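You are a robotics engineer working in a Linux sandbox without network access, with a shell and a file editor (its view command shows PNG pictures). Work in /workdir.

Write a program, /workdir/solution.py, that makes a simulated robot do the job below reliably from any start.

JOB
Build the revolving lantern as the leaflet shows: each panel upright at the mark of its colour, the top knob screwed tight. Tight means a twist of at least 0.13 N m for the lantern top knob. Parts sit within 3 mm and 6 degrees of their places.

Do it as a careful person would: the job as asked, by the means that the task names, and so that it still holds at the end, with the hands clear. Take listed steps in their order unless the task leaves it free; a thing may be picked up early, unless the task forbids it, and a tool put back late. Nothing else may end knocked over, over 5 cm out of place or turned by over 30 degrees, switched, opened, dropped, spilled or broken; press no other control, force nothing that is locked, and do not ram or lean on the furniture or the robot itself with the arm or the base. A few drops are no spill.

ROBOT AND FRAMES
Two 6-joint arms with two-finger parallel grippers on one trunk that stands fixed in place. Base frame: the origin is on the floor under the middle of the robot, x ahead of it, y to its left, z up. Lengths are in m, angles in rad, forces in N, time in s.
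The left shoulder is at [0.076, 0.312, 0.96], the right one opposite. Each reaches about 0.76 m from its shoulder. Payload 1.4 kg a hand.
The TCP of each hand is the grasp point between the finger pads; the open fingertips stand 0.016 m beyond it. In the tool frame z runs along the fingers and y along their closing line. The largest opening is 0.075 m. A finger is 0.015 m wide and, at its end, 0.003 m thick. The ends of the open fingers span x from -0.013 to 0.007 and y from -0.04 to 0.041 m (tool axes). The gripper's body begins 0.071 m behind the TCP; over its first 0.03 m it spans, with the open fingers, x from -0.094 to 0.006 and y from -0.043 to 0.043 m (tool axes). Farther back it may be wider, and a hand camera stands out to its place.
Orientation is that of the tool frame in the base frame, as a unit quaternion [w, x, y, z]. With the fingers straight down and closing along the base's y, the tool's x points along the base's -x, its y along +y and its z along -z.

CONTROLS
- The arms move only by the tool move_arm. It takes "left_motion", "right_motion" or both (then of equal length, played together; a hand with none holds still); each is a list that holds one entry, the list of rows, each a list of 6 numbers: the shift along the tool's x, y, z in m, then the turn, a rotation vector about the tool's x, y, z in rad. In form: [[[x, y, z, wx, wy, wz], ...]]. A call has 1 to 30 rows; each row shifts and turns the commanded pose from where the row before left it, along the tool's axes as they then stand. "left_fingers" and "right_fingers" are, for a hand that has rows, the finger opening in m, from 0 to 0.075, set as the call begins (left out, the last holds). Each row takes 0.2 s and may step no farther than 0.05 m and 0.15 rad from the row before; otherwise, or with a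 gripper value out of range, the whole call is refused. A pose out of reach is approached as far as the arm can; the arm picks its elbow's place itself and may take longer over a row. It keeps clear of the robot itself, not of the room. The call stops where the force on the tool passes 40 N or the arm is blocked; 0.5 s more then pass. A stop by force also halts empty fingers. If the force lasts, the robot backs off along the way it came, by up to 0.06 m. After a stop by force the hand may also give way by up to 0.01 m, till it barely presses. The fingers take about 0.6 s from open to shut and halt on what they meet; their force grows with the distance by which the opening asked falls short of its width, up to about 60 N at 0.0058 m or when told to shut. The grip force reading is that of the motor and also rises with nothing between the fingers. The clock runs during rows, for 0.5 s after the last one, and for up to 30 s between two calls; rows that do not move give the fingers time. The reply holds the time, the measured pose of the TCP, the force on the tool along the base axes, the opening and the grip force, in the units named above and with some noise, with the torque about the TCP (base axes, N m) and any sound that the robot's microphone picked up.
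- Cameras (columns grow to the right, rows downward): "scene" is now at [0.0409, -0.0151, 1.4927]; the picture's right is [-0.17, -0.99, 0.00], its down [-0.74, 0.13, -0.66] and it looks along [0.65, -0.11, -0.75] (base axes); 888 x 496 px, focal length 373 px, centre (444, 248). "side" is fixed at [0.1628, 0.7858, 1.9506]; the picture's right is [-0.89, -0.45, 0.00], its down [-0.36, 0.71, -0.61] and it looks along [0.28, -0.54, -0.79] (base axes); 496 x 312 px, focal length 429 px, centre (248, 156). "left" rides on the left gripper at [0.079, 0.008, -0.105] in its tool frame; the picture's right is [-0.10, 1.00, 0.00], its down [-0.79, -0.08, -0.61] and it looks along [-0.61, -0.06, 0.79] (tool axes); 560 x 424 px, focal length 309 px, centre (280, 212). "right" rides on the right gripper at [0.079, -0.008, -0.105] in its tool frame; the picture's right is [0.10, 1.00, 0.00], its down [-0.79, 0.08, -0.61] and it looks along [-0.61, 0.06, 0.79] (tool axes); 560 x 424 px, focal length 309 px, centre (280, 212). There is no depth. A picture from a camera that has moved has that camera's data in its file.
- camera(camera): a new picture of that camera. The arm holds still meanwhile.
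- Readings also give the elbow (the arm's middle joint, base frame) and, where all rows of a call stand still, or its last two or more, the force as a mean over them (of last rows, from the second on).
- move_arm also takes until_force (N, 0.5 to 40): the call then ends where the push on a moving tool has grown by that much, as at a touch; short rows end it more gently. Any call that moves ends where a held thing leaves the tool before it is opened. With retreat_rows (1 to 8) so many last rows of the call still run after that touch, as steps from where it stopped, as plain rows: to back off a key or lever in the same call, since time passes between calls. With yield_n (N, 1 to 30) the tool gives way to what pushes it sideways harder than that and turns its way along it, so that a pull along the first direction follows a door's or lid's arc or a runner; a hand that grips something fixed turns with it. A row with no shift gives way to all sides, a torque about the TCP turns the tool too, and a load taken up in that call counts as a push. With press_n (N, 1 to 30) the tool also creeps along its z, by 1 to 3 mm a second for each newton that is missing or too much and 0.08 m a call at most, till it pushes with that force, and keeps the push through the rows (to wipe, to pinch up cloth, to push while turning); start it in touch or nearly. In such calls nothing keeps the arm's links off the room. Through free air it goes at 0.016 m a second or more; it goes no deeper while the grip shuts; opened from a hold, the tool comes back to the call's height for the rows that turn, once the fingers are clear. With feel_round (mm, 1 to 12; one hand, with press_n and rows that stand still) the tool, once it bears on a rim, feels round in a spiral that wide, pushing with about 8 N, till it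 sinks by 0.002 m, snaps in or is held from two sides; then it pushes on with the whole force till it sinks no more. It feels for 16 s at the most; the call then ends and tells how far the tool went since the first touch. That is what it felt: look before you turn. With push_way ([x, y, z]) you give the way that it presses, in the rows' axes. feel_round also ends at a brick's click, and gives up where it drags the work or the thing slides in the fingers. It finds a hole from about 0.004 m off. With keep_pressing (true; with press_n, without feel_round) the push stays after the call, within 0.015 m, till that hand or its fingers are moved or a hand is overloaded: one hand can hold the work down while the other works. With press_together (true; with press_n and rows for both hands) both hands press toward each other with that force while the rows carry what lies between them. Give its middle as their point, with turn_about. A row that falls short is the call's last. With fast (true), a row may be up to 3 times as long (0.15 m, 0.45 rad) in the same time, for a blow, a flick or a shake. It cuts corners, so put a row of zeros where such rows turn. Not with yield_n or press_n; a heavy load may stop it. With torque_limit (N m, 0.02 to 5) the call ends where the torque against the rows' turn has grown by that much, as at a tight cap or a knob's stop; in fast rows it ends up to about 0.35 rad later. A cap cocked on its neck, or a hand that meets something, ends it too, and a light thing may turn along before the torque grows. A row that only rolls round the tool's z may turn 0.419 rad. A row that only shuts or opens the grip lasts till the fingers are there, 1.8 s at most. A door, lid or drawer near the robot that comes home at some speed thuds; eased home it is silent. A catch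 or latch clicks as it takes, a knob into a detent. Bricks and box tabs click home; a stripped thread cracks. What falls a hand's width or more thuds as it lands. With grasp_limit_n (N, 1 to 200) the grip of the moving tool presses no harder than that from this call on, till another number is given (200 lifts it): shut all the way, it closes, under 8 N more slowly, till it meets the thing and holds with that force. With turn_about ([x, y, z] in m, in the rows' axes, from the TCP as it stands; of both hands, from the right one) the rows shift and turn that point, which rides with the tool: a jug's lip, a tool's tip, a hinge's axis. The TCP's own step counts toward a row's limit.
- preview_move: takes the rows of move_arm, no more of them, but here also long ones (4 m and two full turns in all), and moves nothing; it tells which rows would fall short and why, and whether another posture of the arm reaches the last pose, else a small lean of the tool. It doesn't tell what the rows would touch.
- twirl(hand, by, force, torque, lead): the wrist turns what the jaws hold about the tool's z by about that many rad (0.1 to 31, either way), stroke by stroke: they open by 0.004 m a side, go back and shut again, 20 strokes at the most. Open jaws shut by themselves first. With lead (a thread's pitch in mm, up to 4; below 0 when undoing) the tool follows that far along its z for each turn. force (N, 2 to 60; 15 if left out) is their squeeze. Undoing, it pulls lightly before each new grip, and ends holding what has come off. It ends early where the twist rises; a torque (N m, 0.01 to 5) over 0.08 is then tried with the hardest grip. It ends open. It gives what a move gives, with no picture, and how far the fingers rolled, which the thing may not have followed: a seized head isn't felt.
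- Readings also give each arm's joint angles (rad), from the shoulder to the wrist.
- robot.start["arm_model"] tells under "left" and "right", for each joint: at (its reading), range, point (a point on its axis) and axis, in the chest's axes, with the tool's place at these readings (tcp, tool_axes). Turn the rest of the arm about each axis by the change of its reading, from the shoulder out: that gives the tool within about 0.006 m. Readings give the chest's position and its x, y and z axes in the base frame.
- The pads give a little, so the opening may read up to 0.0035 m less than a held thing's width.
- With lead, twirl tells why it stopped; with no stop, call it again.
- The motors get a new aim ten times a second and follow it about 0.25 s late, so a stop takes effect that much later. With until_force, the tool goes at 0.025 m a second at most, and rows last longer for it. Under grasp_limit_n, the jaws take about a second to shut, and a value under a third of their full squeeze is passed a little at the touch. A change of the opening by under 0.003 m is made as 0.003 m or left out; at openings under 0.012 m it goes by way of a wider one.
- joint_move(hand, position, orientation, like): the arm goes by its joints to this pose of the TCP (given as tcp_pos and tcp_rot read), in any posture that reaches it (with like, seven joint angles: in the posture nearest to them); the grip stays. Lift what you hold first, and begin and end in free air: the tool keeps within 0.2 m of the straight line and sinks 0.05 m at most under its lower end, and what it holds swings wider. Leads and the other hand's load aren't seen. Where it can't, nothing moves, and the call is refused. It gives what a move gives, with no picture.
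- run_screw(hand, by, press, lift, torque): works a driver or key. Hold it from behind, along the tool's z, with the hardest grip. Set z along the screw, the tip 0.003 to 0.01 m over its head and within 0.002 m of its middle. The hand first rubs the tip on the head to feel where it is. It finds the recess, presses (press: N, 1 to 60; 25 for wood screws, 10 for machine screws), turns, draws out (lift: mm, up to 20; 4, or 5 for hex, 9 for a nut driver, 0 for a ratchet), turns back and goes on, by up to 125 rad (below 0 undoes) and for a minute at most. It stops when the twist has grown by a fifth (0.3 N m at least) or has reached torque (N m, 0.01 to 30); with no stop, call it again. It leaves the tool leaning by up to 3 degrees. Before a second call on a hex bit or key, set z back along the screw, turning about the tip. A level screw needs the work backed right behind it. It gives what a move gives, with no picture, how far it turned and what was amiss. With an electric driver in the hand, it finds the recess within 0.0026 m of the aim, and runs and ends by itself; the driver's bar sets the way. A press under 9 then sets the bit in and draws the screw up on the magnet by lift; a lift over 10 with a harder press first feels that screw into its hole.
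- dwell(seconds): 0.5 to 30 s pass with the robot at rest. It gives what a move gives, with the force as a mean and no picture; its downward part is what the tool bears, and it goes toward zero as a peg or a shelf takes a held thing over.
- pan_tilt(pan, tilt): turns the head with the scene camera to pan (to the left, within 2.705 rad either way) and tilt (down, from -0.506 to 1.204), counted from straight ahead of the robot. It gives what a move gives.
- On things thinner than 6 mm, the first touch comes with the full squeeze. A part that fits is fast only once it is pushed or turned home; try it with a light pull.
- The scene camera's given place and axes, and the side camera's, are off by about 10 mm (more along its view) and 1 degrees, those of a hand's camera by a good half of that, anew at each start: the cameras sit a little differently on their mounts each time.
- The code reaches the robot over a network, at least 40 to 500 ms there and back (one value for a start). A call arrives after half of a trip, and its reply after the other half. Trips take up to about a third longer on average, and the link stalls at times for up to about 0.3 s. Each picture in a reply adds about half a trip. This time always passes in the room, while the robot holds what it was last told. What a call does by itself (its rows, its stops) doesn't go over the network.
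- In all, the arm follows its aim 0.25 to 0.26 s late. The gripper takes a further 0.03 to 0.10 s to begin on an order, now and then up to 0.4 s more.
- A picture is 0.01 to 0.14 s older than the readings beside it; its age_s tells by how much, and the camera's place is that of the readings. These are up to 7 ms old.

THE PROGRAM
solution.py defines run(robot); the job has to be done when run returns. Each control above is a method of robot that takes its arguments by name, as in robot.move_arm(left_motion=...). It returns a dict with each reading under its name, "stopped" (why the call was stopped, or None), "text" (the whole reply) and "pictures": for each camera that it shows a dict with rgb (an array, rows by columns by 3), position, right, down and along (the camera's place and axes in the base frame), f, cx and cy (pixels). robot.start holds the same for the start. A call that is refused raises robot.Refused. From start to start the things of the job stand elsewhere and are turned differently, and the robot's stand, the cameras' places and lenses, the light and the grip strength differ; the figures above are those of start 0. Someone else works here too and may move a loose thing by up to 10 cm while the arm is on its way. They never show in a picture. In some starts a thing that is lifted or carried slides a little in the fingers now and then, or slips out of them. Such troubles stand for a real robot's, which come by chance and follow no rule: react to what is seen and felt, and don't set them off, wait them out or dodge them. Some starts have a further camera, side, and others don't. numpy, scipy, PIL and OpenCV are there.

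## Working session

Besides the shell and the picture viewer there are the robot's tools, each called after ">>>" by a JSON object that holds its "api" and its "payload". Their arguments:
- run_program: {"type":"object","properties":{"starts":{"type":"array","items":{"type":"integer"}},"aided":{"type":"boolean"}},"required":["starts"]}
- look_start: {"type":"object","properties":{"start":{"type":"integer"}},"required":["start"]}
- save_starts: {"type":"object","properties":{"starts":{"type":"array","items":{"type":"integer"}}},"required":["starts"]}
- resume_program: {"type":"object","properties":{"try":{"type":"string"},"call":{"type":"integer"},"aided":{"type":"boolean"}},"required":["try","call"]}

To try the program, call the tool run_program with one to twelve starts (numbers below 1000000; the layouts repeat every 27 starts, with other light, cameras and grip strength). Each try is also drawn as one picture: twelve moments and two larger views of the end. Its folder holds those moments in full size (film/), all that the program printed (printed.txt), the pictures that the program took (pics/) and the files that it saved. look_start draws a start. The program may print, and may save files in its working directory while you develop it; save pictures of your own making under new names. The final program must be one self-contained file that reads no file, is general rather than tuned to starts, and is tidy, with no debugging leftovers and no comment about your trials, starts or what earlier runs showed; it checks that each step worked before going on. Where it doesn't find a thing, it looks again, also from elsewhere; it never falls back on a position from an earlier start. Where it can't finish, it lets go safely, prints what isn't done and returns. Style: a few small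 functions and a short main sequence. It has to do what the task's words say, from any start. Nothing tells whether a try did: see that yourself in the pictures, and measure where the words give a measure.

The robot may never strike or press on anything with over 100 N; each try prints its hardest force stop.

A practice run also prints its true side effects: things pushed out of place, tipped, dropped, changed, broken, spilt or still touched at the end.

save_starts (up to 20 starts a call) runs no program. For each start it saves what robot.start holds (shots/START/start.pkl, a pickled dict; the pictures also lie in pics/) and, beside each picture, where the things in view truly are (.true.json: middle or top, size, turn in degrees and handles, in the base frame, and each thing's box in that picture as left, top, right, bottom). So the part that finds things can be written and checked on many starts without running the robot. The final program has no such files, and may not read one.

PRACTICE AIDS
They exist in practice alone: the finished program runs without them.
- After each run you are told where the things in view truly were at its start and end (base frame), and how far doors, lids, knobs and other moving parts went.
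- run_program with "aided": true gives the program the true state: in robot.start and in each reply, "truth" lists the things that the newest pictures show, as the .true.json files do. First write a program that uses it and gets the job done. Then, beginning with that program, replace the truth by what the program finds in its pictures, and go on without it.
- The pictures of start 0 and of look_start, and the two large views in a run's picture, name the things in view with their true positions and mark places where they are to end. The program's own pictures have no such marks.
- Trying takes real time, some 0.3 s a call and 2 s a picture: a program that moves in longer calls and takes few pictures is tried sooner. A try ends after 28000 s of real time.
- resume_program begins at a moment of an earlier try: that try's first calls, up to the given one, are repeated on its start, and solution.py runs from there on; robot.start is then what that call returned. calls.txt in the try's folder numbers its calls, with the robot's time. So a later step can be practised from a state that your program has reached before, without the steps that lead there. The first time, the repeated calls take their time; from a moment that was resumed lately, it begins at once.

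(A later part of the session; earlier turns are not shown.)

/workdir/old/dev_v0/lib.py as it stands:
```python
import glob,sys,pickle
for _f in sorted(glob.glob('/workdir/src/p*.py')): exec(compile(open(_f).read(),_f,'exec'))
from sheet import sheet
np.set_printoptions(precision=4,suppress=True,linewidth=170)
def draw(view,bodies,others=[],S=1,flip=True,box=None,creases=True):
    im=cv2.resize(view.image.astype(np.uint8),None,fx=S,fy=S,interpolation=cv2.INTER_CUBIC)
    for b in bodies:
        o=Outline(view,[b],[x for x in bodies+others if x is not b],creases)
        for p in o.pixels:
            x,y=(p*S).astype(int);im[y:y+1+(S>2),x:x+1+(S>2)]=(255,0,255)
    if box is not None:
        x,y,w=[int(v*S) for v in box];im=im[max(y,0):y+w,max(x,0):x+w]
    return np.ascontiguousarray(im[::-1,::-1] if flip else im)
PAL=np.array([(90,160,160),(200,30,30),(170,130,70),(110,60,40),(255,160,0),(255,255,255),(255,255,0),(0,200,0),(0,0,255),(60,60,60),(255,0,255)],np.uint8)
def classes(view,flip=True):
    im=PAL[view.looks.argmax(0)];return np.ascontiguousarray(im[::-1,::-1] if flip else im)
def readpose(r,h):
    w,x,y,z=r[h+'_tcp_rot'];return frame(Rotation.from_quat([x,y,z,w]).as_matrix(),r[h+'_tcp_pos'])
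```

>>> {"api": "run_program", "payload": {"starts": [45,46,48,49], "aided": true}}

```text
start 45: the program ran to its end; ended at 869 s after 476 calls; force stops 0; side effects: none; picture: runs/032_start45/film.png
truly, at the start (base frame, m): lantern base middle [0.573, 0.136, 0.83], turned 114.0 degrees; battery tea light middle [0.428, 0.101, 0.755], turned 12.0 degrees; paper fish drum middle [0.49, -0.053, 0.774], turned 157.0 degrees; grooved post middle [0.332, 0.381, 0.824], turned -70.0 degrees; grooved post middle [0.349, 0.336, 0.824], turned -70.0 degrees; grooved post middle [0.365, 0.291, 0.824], turned -70.0 degrees; grooved post middle [0.382, 0.246, 0.824], turned -70.0 degrees; carp panel middle [0.58, -0.251, 0.805], turned -57.0 degrees; moon panel middle [0.454, -0.332, 0.805], turned -57.0 degrees; lotus panel middle [0.535, -0.28, 0.805], turned -57.0 degrees; boat panel middle [0.496, -0.305, 0.805], turned -57.0 degrees; lantern roof middle [0.569, 0.388, 0.752], turned 42.0 degrees; lantern top knob middle [0.62, -0.09, 0.753], turned 168.0 degrees; post block middle [0.357, 0.314, 0.752], turned -70.0 degrees; slotted block middle [0.515, -0.293, 0.753], turned -57.0 degrees
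truly, at the end (base frame, m): lantern base middle [0.33, 0.059, 0.83], turned 89.0 degrees; battery tea light middle [0.355, 0.059, 0.773], turned 33.0 degrees; paper fish drum middle [0.331, 0.059, 0.836], turned 158.0 degrees; grooved post middle [0.387, 0.115, 0.824], turned -91.0 degrees; grooved post middle [0.385, 0.002, 0.824], turned -89.0 degrees; grooved post middle [0.273, 0.004, 0.824], turned 178.0 degrees; grooved post middle [0.275, 0.116, 0.824], turned -91.0 degrees; carp panel middle [0.577, -0.253, 0.805], turned -57.0 degrees; moon panel middle [0.331, 0.116, 0.823], turned -1.0 degrees; lotus panel middle [0.274, 0.06, 0.823], turned 89.0 degrees; boat panel middle [0.496, -0.306, 0.805], turned -57.0 degrees; lantern roof middle [0.569, 0.388, 0.752], turned 42.0 degrees; lantern top knob middle [0.332, 0.499, 0.756], turned 146.0 degrees; post block middle [0.357, 0.314, 0.752], turned -70.0 degrees
Trying again: the right arm stopped: out of reach.
Trying again: the right arm finds no free way.
Trying again: the right arm finds no free way.
Trying again: the right arm finds no free way.
Trying again: the right arm finds no free way.
Trying again: the right arm finds no free way.
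Trying again: the right arm finds no free way.
Trying again: the right arm finds no free way.
Trying again: the right arm finds no free way.
Trying again: the right arm finds no free way.
Trying again: the right arm finds no free way.
Trying again: the right arm finds no free way.
Not done: fitting yellow, fitting blue, fitting red, fitting roof, fitting knob, tightening the knob, getting the hands clear.

start 46: the program ran to its end; ended at 811 s after 397 calls; force stops 0; side effects: none; picture: runs/032_start46/film.png
truly, at the start (base frame, m): lantern base middle [0.522, 0.173, 0.83], turned -11.0 degrees; battery tea light middle [0.557, 0.047, 0.755], turned 62.0 degrees; paper fish drum middle [0.319, 0.236, 0.774], turned 76.0 degrees; grooved post middle [0.322, 0.485, 0.824], turned -62.0 degrees; grooved post middle [0.345, 0.443, 0.824], turned -62.0 degrees; grooved post middle [0.368, 0.401, 0.824], turned -62.0 degrees; grooved post middle [0.391, 0.359, 0.824], turned -62.0 degrees; carp panel middle [0.489, -0.209, 0.805], turned -90.0 degrees; moon panel middle [0.339, -0.21, 0.805], turned -90.0 degrees; lotus panel middle [0.435, -0.21, 0.805], turned -90.0 degrees; boat panel middle [0.389, -0.21, 0.805], turned -90.0 degrees; lantern roof middle [0.56, 0.395, 0.752], turned 173.0 degrees; lantern top knob middle [0.405, -0.073, 0.753], turned -5.0 degrees; post block middle [0.356, 0.422, 0.752], turned -62.0 degrees; slotted block middle [0.412, -0.21, 0.753], turned -90.0 degrees
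truly, at the end (base frame, m): lantern base middle [0.334, -0.027, 0.83], turned -7.0 degrees; battery tea light middle [0.389, 0.179, 0.755], turned -104.0 degrees; paper fish drum middle [0.319, 0.236, 0.774], turned 76.0 degrees; grooved post middle [0.322, 0.485, 0.824], turned -62.0 degrees; grooved post middle [0.345, 0.443, 0.824], turned -62.0 degrees; grooved post middle [0.368, 0.401, 0.824], turned -62.0 degrees; grooved post middle [0.391, 0.359, 0.824], turned -62.0 degrees; carp panel middle [0.489, -0.209, 0.805], turned -90.0 degrees; moon panel middle [0.339, -0.21, 0.805], turned -90.0 degrees; lotus panel middle [0.435, -0.21, 0.805], turned -90.0 degrees; boat panel middle [0.389, -0.21, 0.805], turned -90.0 degrees; lantern roof middle [0.56, 0.395, 0.752], turned 173.0 degrees; lantern top knob middle [0.358, -0.427, 0.756], turned -119.0 degrees; post block middle [0.356, 0.422, 0.752], turned -62.0 degrees
Trying again: the left arm stopped: out of reach.
Trying again: the left arm stopped: out of reach.
Trying again: the light does not go in.
Trying again: the light does not go in.
Trying again: the light does not go in.
Trying again: the left arm stopped: out of reach.
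Trying again: the right arm stopped: out of reach.
Trying again: the right arm stopped: out of reach.
Not done: fitting light, fitting drum, fitting post 1, fitting post 2, fitting post 3, fitting post 4, fitting green, fitting yellow, fitting blue, fitting red, fitting roof, fitting knob, tightening the knob.

start 48: the program ran to its end; ended at 1337 s after 825 calls; force stops 0; side effects: none; picture: runs/032_start48/film.png
truly, at the start (base frame, m): lantern base middle [0.498, -0.046, 0.83], turned -5.0 degrees; battery tea light middle [0.68, -0.083, 0.755], turned -58.0 degrees; paper fish drum middle [0.657, -0.186, 0.774], turned -169.0 degrees; grooved post middle [0.486, 0.298, 0.824], turned -100.0 degrees; grooved post middle [0.478, 0.251, 0.824], turned -100.0 degrees; grooved post middle [0.469, 0.204, 0.824], turned -100.0 degrees; grooved post middle [0.461, 0.156, 0.824], turned -100.0 degrees; carp panel middle [0.572, -0.345, 0.805], turned -97.0 degrees; moon panel middle [0.423, -0.325, 0.805], turned -97.0 degrees; lotus panel middle [0.518, -0.338, 0.805], turned -97.0 degrees; boat panel middle [0.473, -0.332, 0.805], turned -97.0 degrees; lantern roof middle [0.668, 0.27, 0.752], turned 26.0 degrees; lantern top knob middle [0.706, -0.284, 0.753], turned -134.0 degrees; slotted block middle [0.495, -0.335, 0.753], turned -97.0 degrees; post block middle [0.473, 0.227, 0.752], turned -100.0 degrees
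truly, at the end (base frame, m): lantern base middle [0.421, -0.139, 0.83], turned -2.0 degrees; battery tea light middle [0.492, -0.458, 0.755], turned -27.0 degrees; paper fish drum middle [0.657, -0.186, 0.774], turned -169.0 degrees; grooved post middle [0.486, 0.298, 0.824], turned -100.0 degrees; grooved post middle [0.478, 0.251, 0.824], turned -100.0 degrees; grooved post middle [0.469, 0.204, 0.824], turned -100.0 degrees; grooved post middle [0.461, 0.156, 0.824], turned -100.0 degrees; carp panel middle [0.582, -0.344, 0.806], turned -102.0 degrees; moon panel middle [0.438, -0.314, 0.805], turned -102.0 degrees; lotus panel middle [0.528, -0.333, 0.805], turned -102.0 degrees; boat panel middle [0.485, -0.324, 0.805], turned -102.0 degrees; lantern roof middle [0.668, 0.27, 0.752], turned 26.0 degrees; lantern top knob middle [0.421, -0.504, 0.756], turned -127.0 degrees; slotted block middle [0.508, -0.328, 0.753], turned -102.0 degrees
Trying again: the light does not go in.
Trying again: the light does not go in.
Trying again: the light does not go in.
Trying again: the light does not go in.
Trying again: the light does not go in.
Trying again: the light does not go in.
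Trying again: the light does not go in.
Trying again: the light does not go in.
Not done: fitting light, fitting drum, fitting post 1, fitting post 2, fitting post 3, fitting post 4, fitting green, fitting yellow, fitting blue, fitting red, fitting roof, fitting knob, tightening the knob.

start 49: the program ran to its end; ended at 921 s after 339 calls; force stops 0; side effects: none; picture: runs/032_start49/film.png
truly, at the start (base frame, m): lantern base middle [0.548, 0.084, 0.83], turned -85.0 degrees; battery tea light middle [0.469, -0.065, 0.755], turned 179.0 degrees; paper fish drum middle [0.666, -0.074, 0.774], turned 13.0 degrees; grooved post middle [0.457, 0.397, 0.824], turned -71.0 degrees; grooved post middle [0.472, 0.352, 0.824], turned -71.0 degrees; grooved post middle [0.487, 0.306, 0.824], turned -71.0 degrees; grooved post middle [0.502, 0.261, 0.824], turned -71.0 degrees; carp panel middle [0.584, -0.232, 0.805], turned -83.0 degrees; moon panel middle [0.435, -0.252, 0.805], turned -83.0 degrees; lotus panel middle [0.531, -0.239, 0.805], turned -83.0 degrees; boat panel middle [0.485, -0.245, 0.805], turned -83.0 degrees; lantern roof middle [0.681, 0.352, 0.752], turned -41.0 degrees; lantern top knob middle [0.525, -0.103, 0.753], turned 125.0 degrees; slotted block middle [0.508, -0.242, 0.753], turned -83.0 degrees; post block middle [0.479, 0.329, 0.752], turned -71.0 degrees
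truly, at the end (base frame, m): lantern base middle [0.425, 0.13, 0.83], turned -88.0 degrees; battery tea light middle [0.399, 0.13, 0.773], turned -152.0 degrees; paper fish drum middle [0.426, 0.13, 0.836], turned 35.0 degrees; grooved post middle [0.371, 0.072, 0.824], turned -88.0 degrees; grooved post middle [0.367, 0.184, 0.824], turned -178.0 degrees; grooved post middle [0.479, 0.188, 0.824], turned -88.0 degrees; grooved post middle [0.483, 0.075, 0.824], turned -88.0 degrees; carp panel middle [0.584, -0.232, 0.805], turned -83.0 degrees; moon panel middle [0.435, -0.252, 0.805], turned -83.0 degrees; lotus panel middle [0.531, -0.239, 0.805], turned -83.0 degrees; boat panel middle [0.485, -0.245, 0.805], turned -83.0 degrees; lantern roof middle [0.681, 0.352, 0.752], turned -41.0 degrees; lantern top knob middle [0.426, -0.463, 0.756], turned -134.0 degrees; post block middle [0.479, 0.329, 0.752], turned -71.0 degrees
Trying again: the green is out of reach.
Trying again: the green is out of reach.
Trying again: the green is out of reach.
Trying again: the green is out of reach.
Trying again: the green is out of reach.
Trying again: the green is out of reach.
Trying again: the green is out of reach.
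Trying again: the green is out of reach.
Not done: fitting green, fitting yellow, fitting blue, fitting red, fitting roof, fitting knob, tightening the knob.
```

```bash
cd /workdir; grep -v "^  poke\|^ \[\|^  down\|^ worst" runs/032_start48/log.txt | cut -c1-190 | head -70
```

```text
== raise_arms  ok: call 3, view 0, 7 s, cpu 5
calibration [(array([ 0.6,  0.6, -0.8, -3.3, -1.3, -4.2]), array([-18.,   7.,  -0.])), (array([-0.6,  0.2, -0. ,  0.4, -0.3, -0.2]), array([ 2.,  1., -0.]))] [ 0.5018 -0.048   0.74  ] -5.220
  TRUE base [0.498, -0.046, 0.83] -5.0 0 [  0. 180.]
head [  0.8  -2.4 -13.4   0.3   0.2  -0.1]
 inspect stand True 0.86 [ 0.5  2.3 -5.8  1.2 -0.  -0.6]
 inspect rack True 0.91 [-1.2 -8.3 -4.3 -0.4  0.2  0.6]
 inspect roof True 0.98 [ 0.9  2.6 -4.6  0.3  0.2 -0.4]
 inspect drum True 0.91 [-0.2 -2.6 -2.1 -0.4 -0.3  3.9]
 inspect light True 0.95 [ 0.6 -2.1 -2.4 -0.3 -0.3 -5.8]
 inspect knob True 0.87 [-1.2 15.6  9.8 78.1  0.   0. ]
head [ 5.1 -0.4 -3.  -0.  -0.4 -0. ]
== survey  ok: call 47, view 18, 134 s, cpu 36
regrasp knob right 40 40 lean 90 [ 0.43 -0.51] True
 reach knob right tilt 40 change [-1.6  3.2  4.1 -1.1 -0.  -1.1] 0.69
  grip 0.0338
 inspect knob True 0.75 [ 1.4 -6.3 -3.9  4.3  0.7 -0.5]
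regrasp knob right 35 35 lean 20 [ 0.42 -0.5 ] False
 reach knob right tilt 35 change [-4.7 -1.   3.5 -0.3  0.  -0.4] 0.32
  grip 0.0241
 inspect knob True 0.6 [  2.3   2.5  -0.6  23.1  11.2 125.8]
shift [-55.6 -92.5   0.    0.    0.    0.2] 0.01
 reach base right tilt 25 change [-1.2 -1.8  0.9  0.1 -0.2  0.1] 0.92
  grip 0.0053
 inspect base True 0.91 [-1.3 -2.4 -0.2 -0.1  0.2  2.9]
 reach light right tilt 50 change [-2.4 -3.2  1.5  1.2  0.1  0.8] 0.85
  grip 0.0286
  sight 0.84 0.74 slid [-0.6 -0.1  1.4  0.   0.6 -0.5] base [ 1.6  1.  -3. ] miss [-2.8  0.4 28.5  0.8  0.3 -0.1] []
  sight 0.73 0.69 slid [ 0.2 -0.1 -0.4  0.2  0.3 -0.4] base [-0.7  1.5  0.3] miss [-0.3 -2.2 12.1  0.5 -0.6 -0.2] []
  sight 0.74 0.71 slid [-0.4  0.1 -0.1 -0.7  1.9  0.4] base [-0.3  0.  -0.2] miss [-0.2 -1.  11.8 -0.6 -2.1 -0.3] []
  sight 0.76 0.62 slid [ 0.4 -0.2  0.1 -0.  -1.8 -0.2] base [ 0.2  0.2 -0.3] miss [-1.3  0.6 10.8 -0.1  1.7 -0.2] []
  sight 0.76 0.63 slid [-0.1  0.   0.2 -0.1 -0.1 -0.3] base [ 0.6 -1.7  0.4] miss [ 0.5  0.9  9.9  0.1  0.5 -0. ] []
  sight 0.75 0.65 slid [ 0.  -0.   0.  -0.5  0.1  0.2] base [-0.5  0.7 -0.2] miss [-1.5 -0.2 10.5 -0.3 -0.1 -0.3] []
  sight 0.77 0.65 slid [-0.1 -0.1 -0.  -0.2  0.  -0.3] base [ 0.3 -0.5  0. ] miss [-1.5  1.9  8.1  0.5  0.4 -0.5] []
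  sight 0.76 0.66 slid [ 0.1 -0.1  0.1  0.1 -0.1 -0.3] base [ 0.  -0.2  0.1] miss [-0.1 -0.8 11.7  0.2  0.3 -0.2] []
  sight 0.74 0.6 slid [-0.  -0.  -0.1 -0.4  0.5 -0.1] base [-0.5  1.8 -0.1] miss [-1.5 -0.8 10.6  0.1 -0.6 -0.7] []
Trying again: the light does not go in.
  sight 0.79 0.74 slid [ 0.  -0.1  0.2 -0.1 -0.9 -0.5] base [ 1.1  1.5 -1.7] miss [-3.8 -7.  27.6  0.6  1.5 -0.8] []
  sight 0.73 0.78 slid [ 0.1 -0.1 -0.3  0.2  0.2 -0.2] base [-1.1  1.5 -0.3] miss [-2.3 -2.6 10.7 -0.  -0.3 -0.5] []
  sight 0.74 0.81 slid [ 0.  -0.1  0.  -0.1 -0.   0.5] base [ 0.   0.3 -0.1] miss [ 0.2 -0.3 11.7 -0.1 -0.2  0.2] []
  sight 0.74 0.76 slid [ 0.   0.   0.   0.1 -0.2  0.2] base [-0.2 -0.2 -0.3] miss [ 1.1 -0.2 11.8  0.1 -0.2  0.3] []
  sight 0.73 0.77 slid [-0.   0.1  0.   0.1  0.1  0.1] base [-0.   0.2  0.3] miss [ 0.9  0.2 11.1  0.1 -0.3  0.3] []
  sight 0.73 0.74 slid [-0.1  0.   0.1  0.1 -0.  -0. ] base [ 0.6 -1.1  0.2] miss [ 0.6  0.  11.7  0.1  0.1 -0. ] []
Trying again: the light does not go in.
  sight 0.77 0.65 slid [-0.3  0.3  0.5 -0.4 -0.5  0.1] base [-1.7  2.  -3.2] miss [ -4.5 -11.7  27.7  -0.1   0.9  -0.5] []
  sight 0.73 0.75 slid [ 0.4 -0.3 -0.6  0.4  0.5  0.1] base [0.5 0.1 0.3] miss [ 1.3  0.2 10.5  0.4 -0.6  0.6] []
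  sight 0.74 0.73 slid [0.  0.  0.  0.3 0.  0.1] base [-0.1 -0.1 -0.1] miss [ 0.1  0.4 11.3  0.4 -0.3  0.3] []
  sight 0.75 0.78 slid [-0.   0.   0.   0.2 -0.   0.1] base [ 0.2 -0.3  0.2] miss [ 0.5  0.4 11.1 -0.2  0.1  0.5] []
  sight 0.75 0.75 slid [-0.1  0.   0.1  0.   0.1  0.2] base [-0.1  0.3 -0.1] miss [-0.1 -0.5 11.   0.1 -0.   0.1] []
Trying again: the light does not go in.
  sight 0.82 0.78 slid [-0.3  0.2  0.4  0.  -0.2 -0.2] base [ 0.8  2.4 -2. ] miss [ -5.6 -13.   23.9   0.6   0.8  -0.6] []
  sight 0.8 0.79 slid [ 0.3 -0.2 -0.5  0.   0.2 -0.1] base [-0.3  0.6 -0.2] miss [ 0.5 -1.7 10.8 -0.2 -0.4 -0. ] []
  sight 0.79 0.77 slid [-0.  -0.1  0.1 -0.  -0.1  0.2] base [ 0.4 -0.4 -0.1] miss [ 0.7 -0.1 11.1 -0.1  0.1  0.3] []
  sight 0.8 0.73 slid [-0.  -0.   0.1  0.2  0.   0. ] base [ 0.  -0.   0.2] miss [ 0.5 -0.4 10.3  0.2  0.   0.4] []
  sight 0.81 0.77 slid [-0.   0.   0.1  0.  -0.   0.2] base [-0.3  0.3 -0.2] miss [ 0.6  0.  11.   0.  -0.1 -0. ] []
Trying again: the light does not go in.
  sight 0.73 0.75 slid [-0.3  0.4  0.5 -0.2 -0.1 -0.4] base [-0.4  2.4 -2.6] miss [ -7.2 -16.6  19.9   0.7   0.4  -0.8] []
  sight 0.7 0.68 slid [ 0.3 -0.2 -0.5 -0.   0.1  0.5] base [-0.1  0.  -0.1] miss [ 1.4 -1.2  8.9 -0.6 -0.6  0.6] []
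  sight 0.74 0.8 slid [ 0.1  0.  -0.1 -0.   0.1  0.3] base [ 0.5 -1.2 -0.1] miss [ 0.1  0.3 11.1 -0.4 -0.   0.3] []
  sight 0.72 0.72 slid [-0.1 -0.   0.1 -0.1 -0.1 -0. ] base [-0.6  1.3  0.1] miss [-0.7 -1.1 10.4  0.  -0.2 -0.2] []
  sight 0.71 0.76 slid [ 0.1 -0.  -0.1 -0.1  0.   0.1] base [ 0.5 -1.1 -0.3] miss [ 0.1  1.1 10.9 -0.  -0.1 -0.1] []
Trying again: the light does not go in.
  sight 0.73 0.78 slid [-0.   0.3  0.2  0.5 -0.1 -0.8] base [ 0.3  2.8 -1.9] miss [ -8.6 -17.3  17.2   1.3   0.7  -0.5] []
  sight 0.79 0.68 slid [ 0.3 -0.3 -0.3 -0.7 -0.2  0.9] base [ 0.3 -0.1  0.1] miss [-1.4  1.2  5.3 -0.4  0.5  0.2] []
  sight 0.76 0.77 slid [-0.   0.  -0.   0.7  0.1 -0.3] base [-0.4  0.6  0.2] miss [-0.2 -0.7 11.4  0.5 -0.2  0.5] []
  sight 0.75 0.74 slid [-0.1  0.1  0.2  0.3 -0.2 -0.2] base [ 0.6 -1.3 -0.2] miss [ 0.8 -1.2 11.   0.4  0.2  0.1] []
  sight 0.75 0.78 slid [ 0.1  0.  -0.2 -0.2  0.2  0.2] base [-0.2  0.3  0. ] miss [ 0.3 -2.1 11.2 -0.8 -0.4  0.2] []
  sight 0.76 0.77 slid [ 0.   0.  -0.   0.3 -0.2  0.1] base [-0.3  0.6 -0. ] miss [-0.1 -1.5 12.  -0.4 -0.1  0.1] []
Trying again: the light does not go in.
  sight 0.72 0.84 slid [-0.2  0.2  0.3  0.5  0.4 -0.4] base [-0.6  2.3 -2.7] miss [-11.  -18.6  13.8   1.3   0.2  -0.4] []
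  sight 0.78 0.64 slid [ 0.  -0.1 -0.1 -0.3 -0.4  0.9] base [-0.1  0.6  0.3] miss [-1.9 -0.7  4.8 -0.5  0.8  0.6] []
```

```bash
cd /workdir; grep -v "^ \[\|^  down\|^ worst" runs/032_start46/log.txt | cut -c1-190 | head -75
```

```text
== raise_arms  ok: call 3, view 0, 8 s, cpu 5
calibration [(array([-0.2, -0.1,  0.3,  0.5,  0.9,  0.1]), array([5., 0., 1.])), (array([ 0.3,  0.1,  0.3, -0.5, -2.7,  1.8]), array([-2.,  3., -1.]))] [0.5255 0.1731 0.74  ] -11.02781231667
  TRUE base [0.522, 0.173, 0.83] -11.0 0 [  0. 180.]
head [  5.7   2.6 -15.7  -0.    0.3  -0.3]
 inspect stand True 0.92 [-0.5 -1.7 -2.7  0.5 -0.1 -1. ]
 inspect rack True 0.87 [ 4.5  5.  -7.   0.   0.1  0.7]
 inspect roof True 0.99 [ 0.8 -0.2 -0.3  0.2 -0.3 -0.1]
 inspect drum True 0.93 [-1.5  1.3  0.3  0.1  0.8  3.1]
 inspect light True 0.95 [ 3.   2.1 -2.2  0.  -0.  -3.8]
 inspect knob True 0.92 [-0.7  0.9  3.5  1.1  0.1 -0. ]
head [ 3.4 -2.6  6.  -0.3 -0.3  0.3]
== survey  ok: call 49, view 18, 147 s, cpu 36
regrasp knob right 40 30 lean 20 [ 0.36 -0.43] False
 reach knob right tilt 40 change [-1.4 -0.6  1.7 -1.1 -0.1 -1.3] 0.43
  grip 0.0248
 inspect knob True 0.64 [  2.   -3.1  -1.7  18.4  13.8 105.6]
shift [-138.4 -249.2    0.     0.     0.     6. ] 0.045
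 reach base left tilt 25 change [-1.1 -0.6 -0.6  0.3 -0.4  0. ] 0.93
  grip 0.0054
 inspect base True 0.96 [ 0.6  3.2 -1.5  0.1  0.4 -1.8]
 reach light left tilt 25 change [-2.3 -0.4 -1.2  0.3 -0.  -0.6] 0.98
  grip 0.0289
['left hand out of reach, approached as far as the arm can: row 7 (row 7: the arm would meet the other arm; short by 0.032 m and 0.07 rad)']
Trying again: the left arm stopped: out of reach.
['left hand out of reach, approached as far as the arm can: row 1 (row 1: the arm would meet the other arm; short by 0.027 m and 0.052 rad)']
Trying again: the left arm stopped: out of reach.
  sight 0.87 0.86 slid [-1.3 -0.   2.4  0.6  1.2  0.2] base [ 7.4 -3.   6.5] miss [-6.9 -7.9 26.  -1.9  0.4  0.4] []
  sight 0.87 0.87 slid [ 0.   0.  -0.  -0.3  0.1 -0.3] base [ 0.   1.2 -0.9] miss [ 1.2 -1.7 13.9 -0.2  0.  -0.1] []
  sight 0.87 0.86 slid [-0.  -0.  -0.  -0.2 -0.2 -0. ] base [0.4 0.  0.1] miss [ 0.2 -0.4 11.7  0.1  0.   0. ] []
  poke 4 [-0.4 -0.1  8.6] 8.5 [ 2.1  0.4  3.1  0.5 -0.6  0. ]
  poke 4 [-0.6  0.8  8.2] 8.5 [ 0.8  0.3  3.1  0.4 -0.3 -0.1]
  sight 0.86 0.91 slid [ 0.  -0.   0.   0.1  0.1  0.1] base [-1.4 -1.  -0.4] miss [-0.5 -0.9  9.1 -0.6  0.3 -0. ] []
  poke 4 [-0.7 -0.5  8. ] 8.5 [ 1.6 -0.5  3.6  0.2 -0.4  0. ]
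  poke 4 [0.1 0.9 7.3] 8.5 [ 1.8  1.   3.6  0.2 -0.5  0.1]
  sight 0.85 0.87 slid [-0.   0.   0.1 -0.  -0.1 -0.3] base [ 0.6  1.  -0.1] miss [ 0.3  1.5 10.6  0.6 -0.1 -0.3] []
  poke 4 [-2.6  0.   7.5] 6 [-0.1 -0.1  3.9 -0.1 -0.2  0.1]
  poke 4 [0.9 0.  8.4] 8.5 [ 1.6 -1.3  4.  -0.1 -0.5 -0. ]
  sight 0.85 0.87 slid [-0.  -0.   0.  -0.2 -0.   0. ] base [ 0.2 -0.1  0.9] miss [ 0.5  0.2 11.7  0.1 -0.2  0.1] []
  poke 4 [ 0.1 -0.2  7.9] 8.5 [ 1.3 -0.   3.  -0.1 -0.2  0. ]
  poke 4 [ 0.2 -1.1  8.4] 8.5 [ 0.1 -1.9  3.1  0.3 -0.5 -0.4]
Trying again: the light does not go in.
  sight 0.86 0.89 slid [ 0.1 -0.  -0.1  0.5 -0.   0.3] base [ 6.6 -2.   5.6] miss [-3.8 -4.4 24.6 -1.8 -0.8  1. ] []
  sight 0.8 0.9 slid [ 0.1  0.  -0.  -0.1  0.1 -0. ] base [ 1.4  1.3 -0.3] miss [-0.2 -3.9 11.7 -0.4  0.4 -0.3] []
  sight 0.83 0.85 slid [-0.1  0.   0.1 -0.4 -0.2 -0.1] base [0.1 0.2 0.2] miss [-0.6  0.  10.8  0.6  0.4 -0.2] []
  poke 4 [-0.2  0.4  7.6] 8.5 [ 1.2 -0.6  3.2  0.3 -0.6 -0.2]
  poke 4 [-0.9  1.6  6.1] 8.5 [-0.  -0.6  3.1 -0.1 -0.3  0. ]
  sight 0.84 0.88 slid [ 0.  -0.  -0.1 -0.3  0.2 -0.1] base [-0.2 -0.4 -0. ] miss [ 0.6  1.5 11.6  0.2  0.2  0.2] []
  poke 4 [-0.1 -0.8  9.1] 8.5 [ 0.9 -0.9  3.   0.1 -0.3 -0. ]
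  poke 4 [-0.7  0.4  6.9] 8.5 [ 0.9  0.1  2.9  0.2 -0.2 -0.1]
  sight 0.82 0.86 slid [ 0.  -0.  -0.   0.2 -0.2  0.2] base [-0.7 -0.9 -0.1] miss [ 0.5  1.3 11.7  0.3 -0.4  0. ] []
  poke 4 [-0.3  0.1  8.4] 8.5 [ 0.  -0.8  3.2 -0.1 -0.2  0. ]
  poke 4 [ 0.1 -0.2  8.3] 8.5 [ 0.8 -1.7  3.3  0.1 -0.4 -0. ]
  sight 0.8 0.9 slid [-0.  -0.   0.   0.1  0.2  0.3] base [0.1 0.1 0.4] miss [-1.7 -1.2  8.8 -0.3  0.5  0.2] []
  sight 0.82 0.87 slid [ 0.   0.  -0.   0.3 -0.1  0. ] base [ 0.8  0.9 -0.4] miss [-1.1 -1.7 11.3 -0.6  0.1 -0.2] []
  poke 4 [-0.6  1.   7.2] 8.5 [ 0.4  1.1  3.2  0.2 -0.4 -0. ]
  poke 4 [-1.3 -0.4  8.1] 8.5 [ 1.6 -0.5  3.   0.1 -0.5  0.3]
Trying again: the light does not go in.
  sight 0.87 0.88 slid [ 0.  -0.  -0.   0.2 -0.2  0.2] base [ 5.  -1.7  5.7] miss [-2.4 -3.6 27.6 -1.2 -0.5  0.9] []
  sight 0.84 0.89 slid [ 0.  -0.  -0.  -0.2  0.1 -0. ] base [0.7 0.6 0.5] miss [ 0.4 -3.2 11.1 -0.2  0.4 -0.3] []
  sight 0.84 0.89 slid [-0.1 -0.   0.1 -0.2 -0.3  0.1] base [-0.3  0.3 -0.6] miss [-0.5  1.  12.   0.5 -0.   0.2] []
  poke 4 [0.6 0.2 7.7] 8.5 [ 0.5 -0.1  3.2 -0.1 -0.5 -0.4]
  poke 4 [-1.5 -0.1  7.3] 6 [ 1.  -1.   3.5 -0.2 -0.3  0.1]
  sight 0.84 0.87 slid [ 0.  -0.  -0.  -0.2  0.1  0.1] base [0.2 0.2 0. ] miss [ 0.9  0.4 11.  -0.1 -0.1  0.2] []
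  poke 4 [-1.7 -0.5  8.3] 8.5 [ 0.9 -0.3  3.1  0.2 -0.3 -0.2]
  poke 4 [-1.1 -0.3  7.1] 8.5 [ 0.7  0.3  3.1  0.2 -0.3  0.1]
  sight 0.86 0.87 slid [ 0.  -0.  -0.  -0.1  0.   0.4] base [-0.7 -0.6  0.1] miss [ 0.2  2.1 11.3  0.4 -0.1  0.5] []
  sight 0.86 0.87 slid [ 0.   0.  -0.  -0.3 -0.1 -0.1] base [0.2 0.2 0. ] miss [ 0.6  0.1 11.7  0.   0.1  0.1] []
  poke 4 [-1.   0.2  7.6] 8.5 [-0.2 -0.4  2.9  0.  -0.1 -0.1]
  poke 4 [-0.4 -0.3  9.3] 8.5 [ 1.7 -0.9  3.3  0.   0.   0.1]
  sight 0.86 0.88 slid [-0.  -0.  -0.   0.2 -0.   0.1] base [-0.3 -0.6 -0.1] miss [ 0.3  0.  12.5 -0.3 -0.3  0. ] []
  poke 4 [0.5 0.2 9.1] 8.5 [ 0.9  0.7  3.1  0.1 -0.2  0. ]
  poke 4 [-0.5 -1.2  7.6] 8.5 [ 0.6 -2.1  3.6 -0.2 -0.2 -0. ]
Trying again: the light does not go in.
['left hand out of reach, approached as far as the arm can: row 3 (row 3: the arm would meet the other arm; short by 0.018 m and 0.052 rad)']
Trying again: the left arm stopped: out of reach.
```

```bash
cd /workdir; grep -v "^ \[\|^ worst" runs/032_start48/log.txt | cut -c1-150 | sed -n 24,58p; tail -30 runs/032_start48/log.txt | cut -c1-150; grep -n "light" runs/032_start48/views.txt | head -20;  grep -n "light" runs/032_start46/views.txt | head -12
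```

```text
 inspect base True 0.91 [-1.3 -2.4 -0.2 -0.1  0.2  2.9]
 reach light right tilt 50 change [-2.4 -3.2  1.5  1.2  0.1  0.8] 0.85
  grip 0.0286
  sight 0.84 0.74 slid [-0.6 -0.1  1.4  0.   0.6 -0.5] base [ 1.6  1.  -3. ] miss [-2.8  0.4 28.5  0.8  0.3 -0.1] []
  sight 0.73 0.69 slid [ 0.2 -0.1 -0.4  0.2  0.3 -0.4] base [-0.7  1.5  0.3] miss [-0.3 -2.2 12.1  0.5 -0.6 -0.2] []
  sight 0.74 0.71 slid [-0.4  0.1 -0.1 -0.7  1.9  0.4] base [-0.3  0.  -0.2] miss [-0.2 -1.  11.8 -0.6 -2.1 -0.3] []
  sight 0.76 0.62 slid [ 0.4 -0.2  0.1 -0.  -1.8 -0.2] base [ 0.2  0.2 -0.3] miss [-1.3  0.6 10.8 -0.1  1.7 -0.2] []
  sight 0.76 0.63 slid [-0.1  0.   0.2 -0.1 -0.1 -0.3] base [ 0.6 -1.7  0.4] miss [ 0.5  0.9  9.9  0.1  0.5 -0. ] []
  poke 4 [-0.3 -0.5  7.3] 8.5 [ 1.5 -0.3  3.5 -0.1 -0.7  0.3]
  poke 4 [-0.2  0.9  8.3] 8.5 [ 2.1  0.3  3.5 -0.2 -0.7  0.2]
  sight 0.75 0.65 slid [ 0.  -0.   0.  -0.5  0.1  0.2] base [-0.5  0.7 -0.2] miss [-1.5 -0.2 10.5 -0.3 -0.1 -0.3] []
  poke 4 [ 0.4 -0.9  9. ] 8.5 [ 2.  -0.7  3.7  0.1 -1.1  0.4]
  poke 4 [-0.2  0.6  8.2] 6 [ 2.1 -0.4  4.1 -0.6 -0.6  0. ]
  sight 0.77 0.65 slid [-0.1 -0.1 -0.  -0.2  0.  -0.3] base [ 0.3 -0.5  0. ] miss [-1.5  1.9  8.1  0.5  0.4 -0.5] []
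  sight 0.76 0.66 slid [ 0.1 -0.1  0.1  0.1 -0.1 -0.3] base [ 0.  -0.2  0.1] miss [-0.1 -0.8 11.7  0.2  0.3 -0.2] []
  poke 4 [-0.6  0.1  7.6] 8.5 [ 2.1 -0.2  3.5 -0.1 -0.9  0.5]
  poke 4 [ 0.4 -0.2  8.2] 8.5 [ 2.3  0.2  3.4  0.  -1.1  0.2]
  sight 0.74 0.6 slid [-0.  -0.  -0.1 -0.4  0.5 -0.1] base [-0.5  1.8 -0.1] miss [-1.5 -0.8 10.6  0.1 -0.6 -0.7] []
  poke 4 [0.4 1.  8.7] 8.5 [ 1.6 -0.2  3.5 -0.  -1.1  0.2]
  poke 4 [-0.9 -1.1  8.1] 8.5 [ 0.5 -2.   3.3 -0.3 -0.5  0.1]
Trying again: the light does not go in.
  sight 0.79 0.74 slid [ 0.  -0.1  0.2 -0.1 -0.9 -0.5] base [ 1.1  1.5 -1.7] miss [-3.8 -7.  27.6  0.6  1.5 -0.8] []
  sight 0.73 0.78 slid [ 0.1 -0.1 -0.3  0.2  0.2 -0.2] base [-1.1  1.5 -0.3] miss [-2.3 -2.6 10.7 -0.  -0.3 -0.5] []
  sight 0.74 0.81 slid [ 0.  -0.1  0.  -0.1 -0.   0.5] base [ 0.   0.3 -0.1] miss [ 0.2 -0.3 11.7 -0.1 -0.2  0.2] []
  poke 4 [ 0.4 -0.6  7.8] 8.5 [ 1.  -0.6  3.6  0.1 -0.4  0. ]
  poke 4 [-0.5  0.8  8. ] 8.5 [ 1.3 -0.3  3.8  0.1 -0.7  0. ]
  sight 0.74 0.76 slid [ 0.   0.   0.   0.1 -0.2  0.2] base [-0.2 -0.2 -0.3] miss [ 1.1 -0.2 11.8  0.1 -0.2  0.3] []
  poke 4 [ 0.1 -1.1  8.4] 8.5 [ 0.9 -0.6  4.  -0.1 -0.2 -0.4]
  poke 4 [-0.   0.7  7.2] 8.5 [ 0.4  1.4  3.7  0.9 -0.8 -0.4]
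  sight 0.73 0.77 slid [-0.   0.1  0.   0.1  0.1  0.1] base [-0.   0.2  0.3] miss [ 0.9  0.2 11.1  0.1 -0.3  0.3] []
  poke 4 [-0.8 -0.7  7.1] 8.5 [ 0.6 -0.8  3.6 -0.1 -0.9 -0.1]
  poke 4 [ 0.6 -1.1  8.2] 8.5 [ 1.3 -1.1  4.2 -0.  -0.1 -0.2]
  sight 0.73 0.74 slid [-0.1  0.   0.1  0.1 -0.  -0. ] base [ 0.6 -1.1  0.2] miss [ 0.6  0.  11.7  0.1  0.1 -0. ] []
  poke 4 [-0.1  0.2  8.3] 8.5 [ 1.2 -0.1  3.4  0.1 -0.8  0.1]
  poke 4 [-0.5 -1.1  7.9] 8.5 [ 3.7 -5.9  4.5 -1.  -1.1  0.3]
  sight 0.73 0.64 slid [ 0.5 -0.  -0.7  0.3  1.  -0.7] base [ 0.2  2.8 -2.4] miss [ -5.9 -23.5  12.5   1.4  -0.6  -0.4] []
  sight 0.72 0.58 slid [-0.7  0.1  0.9 -0.4 -0.5  0.3] base [ 0.  -0.   0.1] miss [-1.9 -5.7  5.3 -0.5  1.2  0.1] []
  sight 0.73 0.64 slid [ 0.4 -0.  -0.6 -0.4  0.4  0.4] base [0.1 0.3 0. ] miss [ 2.6 -3.4 10.8 -0.5 -0.3 -0.2] []
  sight 0.73 0.61 slid [-0.  -0.   0.   0.1 -0.3 -0.3] base [ 0.5 -1.   0.1] miss [ 1.7 -0.8  9.7  0.5  0.3 -0.1] []
  poke 4 [ 1.8 -1.8  9.5] 3.5 [ 4.4 -5.   4.9 -0.7 -0.8  0.1]
  poke 4 [ 1.  -3.6  8.2] 3.5 [ 5.  -5.8  4.8 -1.  -0.9 -0.1]
  sight 0.73 0.69 slid [ 0.1  0.  -0.2 -0.3 -0.   0.2] base [-0.3  0.8  0.2] miss [ 1.5 -2.8 10.6 -0.5 -0.1  0. ] []
  sight 0.74 0.62 slid [-0.1 -0.1  0.2  0.  -0.3 -0.3] base [-0.1 -0.7 -0.4] miss [ 1.9 -2.5 10.9  0.4  0.5 -0.1] []
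  sight 0.75 0.69 slid [ 0.  -0.1  0.  -0.   0.5 -0.2] base [ 0.2 -0.2  0.4] miss [ 1.7 -0.7 10.2  0.8 -0.3  0.1] []
  poke 4 [ 1.8 -2.2  6.3] 1 [ 3.6 -5.   4.6 -0.4 -0.4  0. ]
  poke 4 [ 1.7 -2.1  5.9] 1 [ 3.5 -5.9  4.7 -0.7 -0.6 -0.2]
  sight 0.73 0.6 slid [-0.1  0.1 -0.  -0.4  0.1  0.3] base [-0.3  0.3 -0.1] miss [ 1.6 -3.6  9.3 -0.3  0.  -0.4] []
  sight 0.75 0.65 slid [-0.1 -0.1  0.2  0.2  0.1 -0.3] base [ 0.5 -0.4 -0. ] miss [ 1.7 -1.8  7.9  0.8  0.2  0.1] []
  sight 0.73 0.7 slid [-0.   0.  -0.  -0.2 -0.1  0.1] base [-0.5  0.9 -0.1] miss [ 0.7 -3.9  7.5 -0.4  0.3 -0.1] []
  sight 0.72 0.65 slid [-0.2 -0.   0.2  0.2 -0.2 -0.5] base [ 0.5 -0.8  0.3] miss [ 1.7 -1.8  7.3  0.8  0.3  0. ] []
  poke 4 [ 1.2 -4.   4.6] 1 [ 4.5 -6.8  4.4 -0.7 -0.9  0.1]
  poke 4 [ 4.1 -5.6  4.4] 3.5 [ 6.7 -7.1  4.3 -0.5 -0.8  0.4]
  sight 0.71 0.59 slid [-0.   0.1  0.2 -1.1 -0.7  0.9] base [-0.7  0.7 -0.3] miss [ 2.4 -5.7  7.2 -1.4  0.7 -0.5] []
  sight 0.74 0.68 slid [-0.1 -0.1  0.2  0.9  1.6 -0.8] base [ 0.5 -0.9  0. ] miss [ 2.1 -3.1  5.7  1.5 -1.3  0. ] []
  sight 0.72 0.69 slid [ 0.2 -0.  -0.3 -0.1 -0.5  0. ] base [-0.4  1.5 -0.1] miss [ 2.1 -6.2  7.1 -0.6  0.1 -0.3] []
  sight 0.72 0.62 slid [-0.   0.   0.   0.2  0.1 -0.1] base [ 0.1 -1.  -0.1] miss [ 2.9 -2.9  5.9  0.6  0.1  0.5] []
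  poke 4 [ 3.8 -5.   5.3] 6 [ 8.  -7.   4.5 -0.9 -1.4  0.4]
  poke 4 [ 2.1 -5.9  5. ] 1 [ 5.5 -8.   4.7 -0.5 -0.7  0.1]
Trying again: the light does not go in.
  TRUE base [0.421, -0.138, 0.83] -2.0 0 [  0. 181.]
  TRUE light [  8. -30.] 5.0 2 [41. 74.]
== try_step light FAILED: call 813, view 157, 1307 s, cpu 151
 inspect light True 0.97 [ -0.7  -2.2  -2.5  -0.5   0.  -26.3]
== stand_clear  ok: call 825, view 158, 1337 s, cpu 154
Not done: fitting light, fitting drum, fitting post 1, fitting post 2, fitting post 3, fitting post 4, fitting green, fitting yellow, fitting blue, fi
17:16 inspect light call 43
26:25 reach light call 95
28:27 sight light call 107
29:28 sight light call 107
30:29 sight light call 111
31:30 sight light call 111
32:31 sight light call 114
33:32 sight light call 114
34:33 sight light call 117
35:34 sight light call 117
36:35 sight light call 120
37:36 sight light call 120
38:37 sight light call 133
39:38 sight light call 133
40:39 sight light call 152
41:40 sight light call 152
42:41 sight light call 155
43:42 sight light call 155
44:43 sight light call 172
45:44 sight light call 172
17:16 inspect light call 44
24:23 reach light call 90
28:27 sight light call 110
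29:28 sight light call 110
30:29 sight light call 114
31:30 sight light call 114
32:31 sight light call 117
33:32 sight light call 117
34:33 sight light call 133
35:34 sight light call 133
36:35 sight light call 152
37:36 sight light call 152
```

```bash
cd /workdir; for s in 45 49; do grep -v "^  sight\|^  poke\|^ \[\|^  down\|^ worst\|^ inspect\|^  grip" runs/032_start$s/log.txt | cut -c1-190 | uniq | head -60; done; grep -h -A3 "poke 4 " runs/030*/log.txt runs/032_start4[59]/log.txt | grep "poke 4\|down" | head -30
```

```text
== raise_arms  ok: call 3, view 0, 8 s, cpu 5
calibration [(array([ 0.2, -0.2,  0.2, -0.5,  0.8, -1. ]), array([-1., -0.,  1.])), (array([-0.2,  0.5,  0.1,  3.1,  0.6, -1.3]), array([13., -2., -2.]))] [0.576  0.1375 0.74  ] 114.47454192
  TRUE base [0.573, 0.136, 0.83] 114.0 0 [  0. 180.]
head [-10.3  -4.2  -8.8   0.   -0.    0.2]
head [13.5 -1.9  7.3 -0.1 -0.9  0.2]
== survey  ok: call 52, view 18, 156 s, cpu 34
regrasp knob right 46 45 lean 90 [0.4  0.17] True
 reach knob right tilt 46 change [ 1.6 -0.1  0.1 -0.3  0.1 -0.3] 0.88
regrasp knob left 0 1 lean 90 [0.44 0.5 ] False
 reach knob left tilt 0 change [-1.   0.7  0.6  0.   0.1 -3. ] 0.84
regrasp knob left 35 35 lean 20 [0.33 0.5 ] False
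 reach knob left tilt 35 change [ 1.8 -0.7 -3.4  2.3  0.1  3.4] 0.42
regrasp light right 20 20 lean 0 [ 0.45 -0.5 ] False
 reach light right tilt 20 change [ 0.8  2.5  1.3  1.  -0.1  3.3] 0.93
shift [ 12.  249.5   0.    0.    0.  -29.5] 0.01
 reach base left tilt 30 change [-1.3  0.  -0.8  0.2 -0.2  0.2] 0.9
 reach light right tilt 5 change [ 1.9 -2.9  5.1  0.2 -0.3 -0.8] 0.96
  TRUE base [0.33, 0.059, 0.83] 89.0 0 [  0. 180.]
  TRUE light [  0. -25.] -56.0 0 [18. 49.]
== try_step light ok: call 169, view 38, 392 s, cpu 79
 reach drum left tilt 25 change [-3.5  1.1 -0.8  0.9 -0.5  0.6] 0.88
  TRUE base [0.33, 0.059, 0.83] 89.0 0 [  0. 180.]
  TRUE drum [ 0. -1.] 69.0 0 [ 62. 130.]
== try_step drum ok: call 213, view 53, 455 s, cpu 84
 reach post 1 left tilt 5 change [-0.   2.4  3.   0.6 -0.4 -0.6] 0.86
  TRUE base [0.33, 0.059, 0.83] 89.0 0 [  0. 180.]
== try_step post 1 ok: call 243, view 62, 500 s, cpu 91
 reach post 2 left tilt 10 change [ 0.   0.3  0.1 -0.2  0.4 -0. ] 0.93
  TRUE base [0.33, 0.059, 0.83] 89.0 0 [  0. 180.]
== try_step post 2 ok: call 273, view 71, 551 s, cpu 101
 reach post 3 left tilt 15 change [-0.4 -0.6  0.2 -0.3  0.   0.1] 0.92
  TRUE base [0.33, 0.059, 0.83] 89.0 0 [  0. 180.]
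== try_step post 3 ok: call 320, view 82, 624 s, cpu 113
 reach post 4 left tilt 10 change [ 0.4 -0.4  0.9 -0.4 -0.2 -0.3] 0.76
  TRUE base [0.33, 0.059, 0.83] 89.0 0 [  0. 180.]
  TRUE post [ 57. -55.] -179.0 0 [ 10. 158.]
  TRUE post [-56. -56.] -178.0 0 [ 10. 158.]
  TRUE post [-56.  56.] 90.0 0 [ 10. 158.]
  TRUE post [56. 56.] -180.0 0 [ 10. 158.]
== try_step post 4 ok: call 364, view 93, 698 s, cpu 126
 reach green right tilt 30 change [ 2.8 -3.5  6.5  2.2  1.4 -2.1] 0.88
  wiggled 86 [ 1.3 -0.6 83.   0.1  0.1 -0. ]
  TRUE base [0.33, 0.059, 0.83] 89.0 0 [  0. 180.]
  TRUE green [ 0. 56.] 0.0 0 [ 24. 143.]
== try_step green ok: call 417, view 106, 776 s, cpu 141
 reach yellow right tilt 45 change [ 0.9  1.3 -0.9  0.7  0.1 -0.8] 0.85
['right hand out of reach, approached as far as the arm can: row 1 (row 1: the arm would meet the other arm; short by 0.01 m and 0.0 rad)']
Trying again: the right arm stopped: out of reach.
Trying again: the right arm finds no free way.
  TRUE base [0.33, 0.059, 0.83] 89.0 0 [  0. 180.]
  TRUE yellow [57. -0.] -90.0 0 [ 24. 143.]
== try_step yellow FAILED: call 476, view 119, 869 s, cpu 175
Trying again: the right arm finds no free way.
== stand_clear  FAILED: call 476, view 119, 869 s, cpu 188
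Not done: fitting yellow, fitting blue, fitting red, fitting roof, fitting knob, tightening the knob, getting the hands clear.
== raise_arms  ok: call 3, view 0, 8 s, cpu 5
calibration [(array([ 0.6, -0. ,  0.5,  1.7, -1.4,  0.6]), array([10.,  2., -1.])), (array([-0.5,  0.3,  0.1, -2.3,  0.7, -1.7]), array([-9.,  0.,  2.]))] [0.5503 0.0849 0.74  ] -84.80373146
  TRUE base [0.548, 0.084, 0.83] -85.0 0 [  0. 180.]
head [ -7.6  -5.3 -24.5   0.2  -0.6   0.6]
head [ 8.  -0.7  8.8  0.  -0.6  0.2]
== survey  ok: call 51, view 18, 187 s, cpu 44
regrasp knob right 5 5 lean 90 [ 0.43 -0.47] False
 reach knob right tilt 5 change [ 1.1 -0.9  0.  -0.1  0.3  0.8] 0.8
regrasp knob right 35 35 lean 20 [ 0.42 -0.47] False
 reach knob right tilt 35 change [ 1.2  0.5 -1.3 -0.2  0.2 -0.3] 0.45
shift [ -44.9 -106.6    0.     0.     0.    -2.2] 0.01
 reach base left tilt 25 change [-0.4  0.5  0.2  0.2 -0.4 -0.1] 0.94
 reach light left tilt 20 change [ 0.5  2.5  0.5 -0.1 -0.8  1.1] 0.97
  TRUE base [0.425, 0.13, 0.83] -88.0 0 [  0. 180.]
  TRUE light [ -1. -26.] -64.0 0 [18. 49.]
== try_step light ok: call 137, view 33, 399 s, cpu 81
 reach drum right tilt 50 change [ 0.9  0.2  1.2 -0.1 -0.1 -0.9] 0.68
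  TRUE base [0.425, 0.13, 0.83] -88.0 0 [  0. 180.]
  TRUE drum [0. 1.] 123.0 0 [ 62. 130.]
== try_step drum ok: call 188, view 50, 500 s, cpu 95
 reach post 1 left tilt 20 change [ 0.2  2.1  4.   0.1  0.5 -0.1] 0.95
  TRUE base [0.425, 0.13, 0.83] -88.0 0 [  0. 180.]
== try_step post 1 ok: call 221, view 61, 570 s, cpu 105
 reach post 2 left tilt 10 change [ 1.3 -0.4  0.   0.1 -0.3  1.3] 0.85
  TRUE base [0.425, 0.13, 0.83] -88.0 0 [  0. 180.]
== try_step post 2 ok: call 260, view 72, 653 s, cpu 116
 reach post 3 left tilt 10 change [-0.6 -1.1 -0.2  0.2 -2.6  1.4] 0.8
  TRUE base [0.425, 0.13, 0.83] -88.0 0 [  0. 180.]
== try_step post 3 ok: call 291, view 81, 722 s, cpu 125
 reach post 4 left tilt 10 change [-0.7  0.   2.3  0.2  0.7  0.5] 0.77
  TRUE base [0.425, 0.13, 0.83] -88.0 0 [  0. 180.]
  TRUE post [ 56. -56.] 0.0 0 [ 10. 158.]
  TRUE post [-56. -56.] -90.0 0 [ 10. 158.]
  TRUE post [-56.  56.] 0.0 0 [ 10. 158.]
  TRUE post [57. 56.] 0.0 0 [ 10. 158.]
== try_step post 4 ok: call 329, view 92, 806 s, cpu 140
Trying again: the green is out of reach.
  TRUE base [0.425, 0.13, 0.83] -88.0 0 [  0. 180.]
== try_step green FAILED: call 339, view 100, 820 s, cpu 248
== stand_clear  ok: call 339, view 100, 820 s, cpu 248
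Not done: fitting green, fitting yellow, fitting blue, fitting red, fitting roof, fitting knob, tightening the knob.
  poke 4 [0.4 0.3 8.4] 3.5 [ 0.7 -0.9  0.1 -0.1 -0.   0.3]
  down [ 0.7 -0.9  0.1 -0.1 -0.   0.3]
  poke 4 [-0.2  0.4  7.4] 3.5 [-0.1  0.5  0.4  0.1  0.2  0.1]
  down [-0.1  0.5  0.4  0.1  0.2  0.1]
  poke 4 [ 1.  -0.   9.4] 1 [ 0.6  0.1  2.6 -0.2 -0.  -0.1]
  down [ 0.6  0.1  2.6 -0.2 -0.  -0.1]
  poke 4 [ 0.2 -0.3  7.5] 6 [-0.4 -0.1  2.5 -0.  -0.3  0.2]
  down [-0.4 -0.1  2.5 -0.  -0.3  0.2]
  poke 4 [0.6 0.2 7.2] 1 [ 0.4 -0.4  2.5  0.  -0.   0.1]
  down [ 0.4 -0.4  2.5  0.  -0.   0.1]
```

```bash
cd /workdir/dev; python3 tile.py 32 48 35,36,37,38,150,151; cp /tmp/a.jpg /tmp/b.jpg;  python3 tile.py 32 46 31,32,33,34 light,130,5
```

```text
(no output)
```

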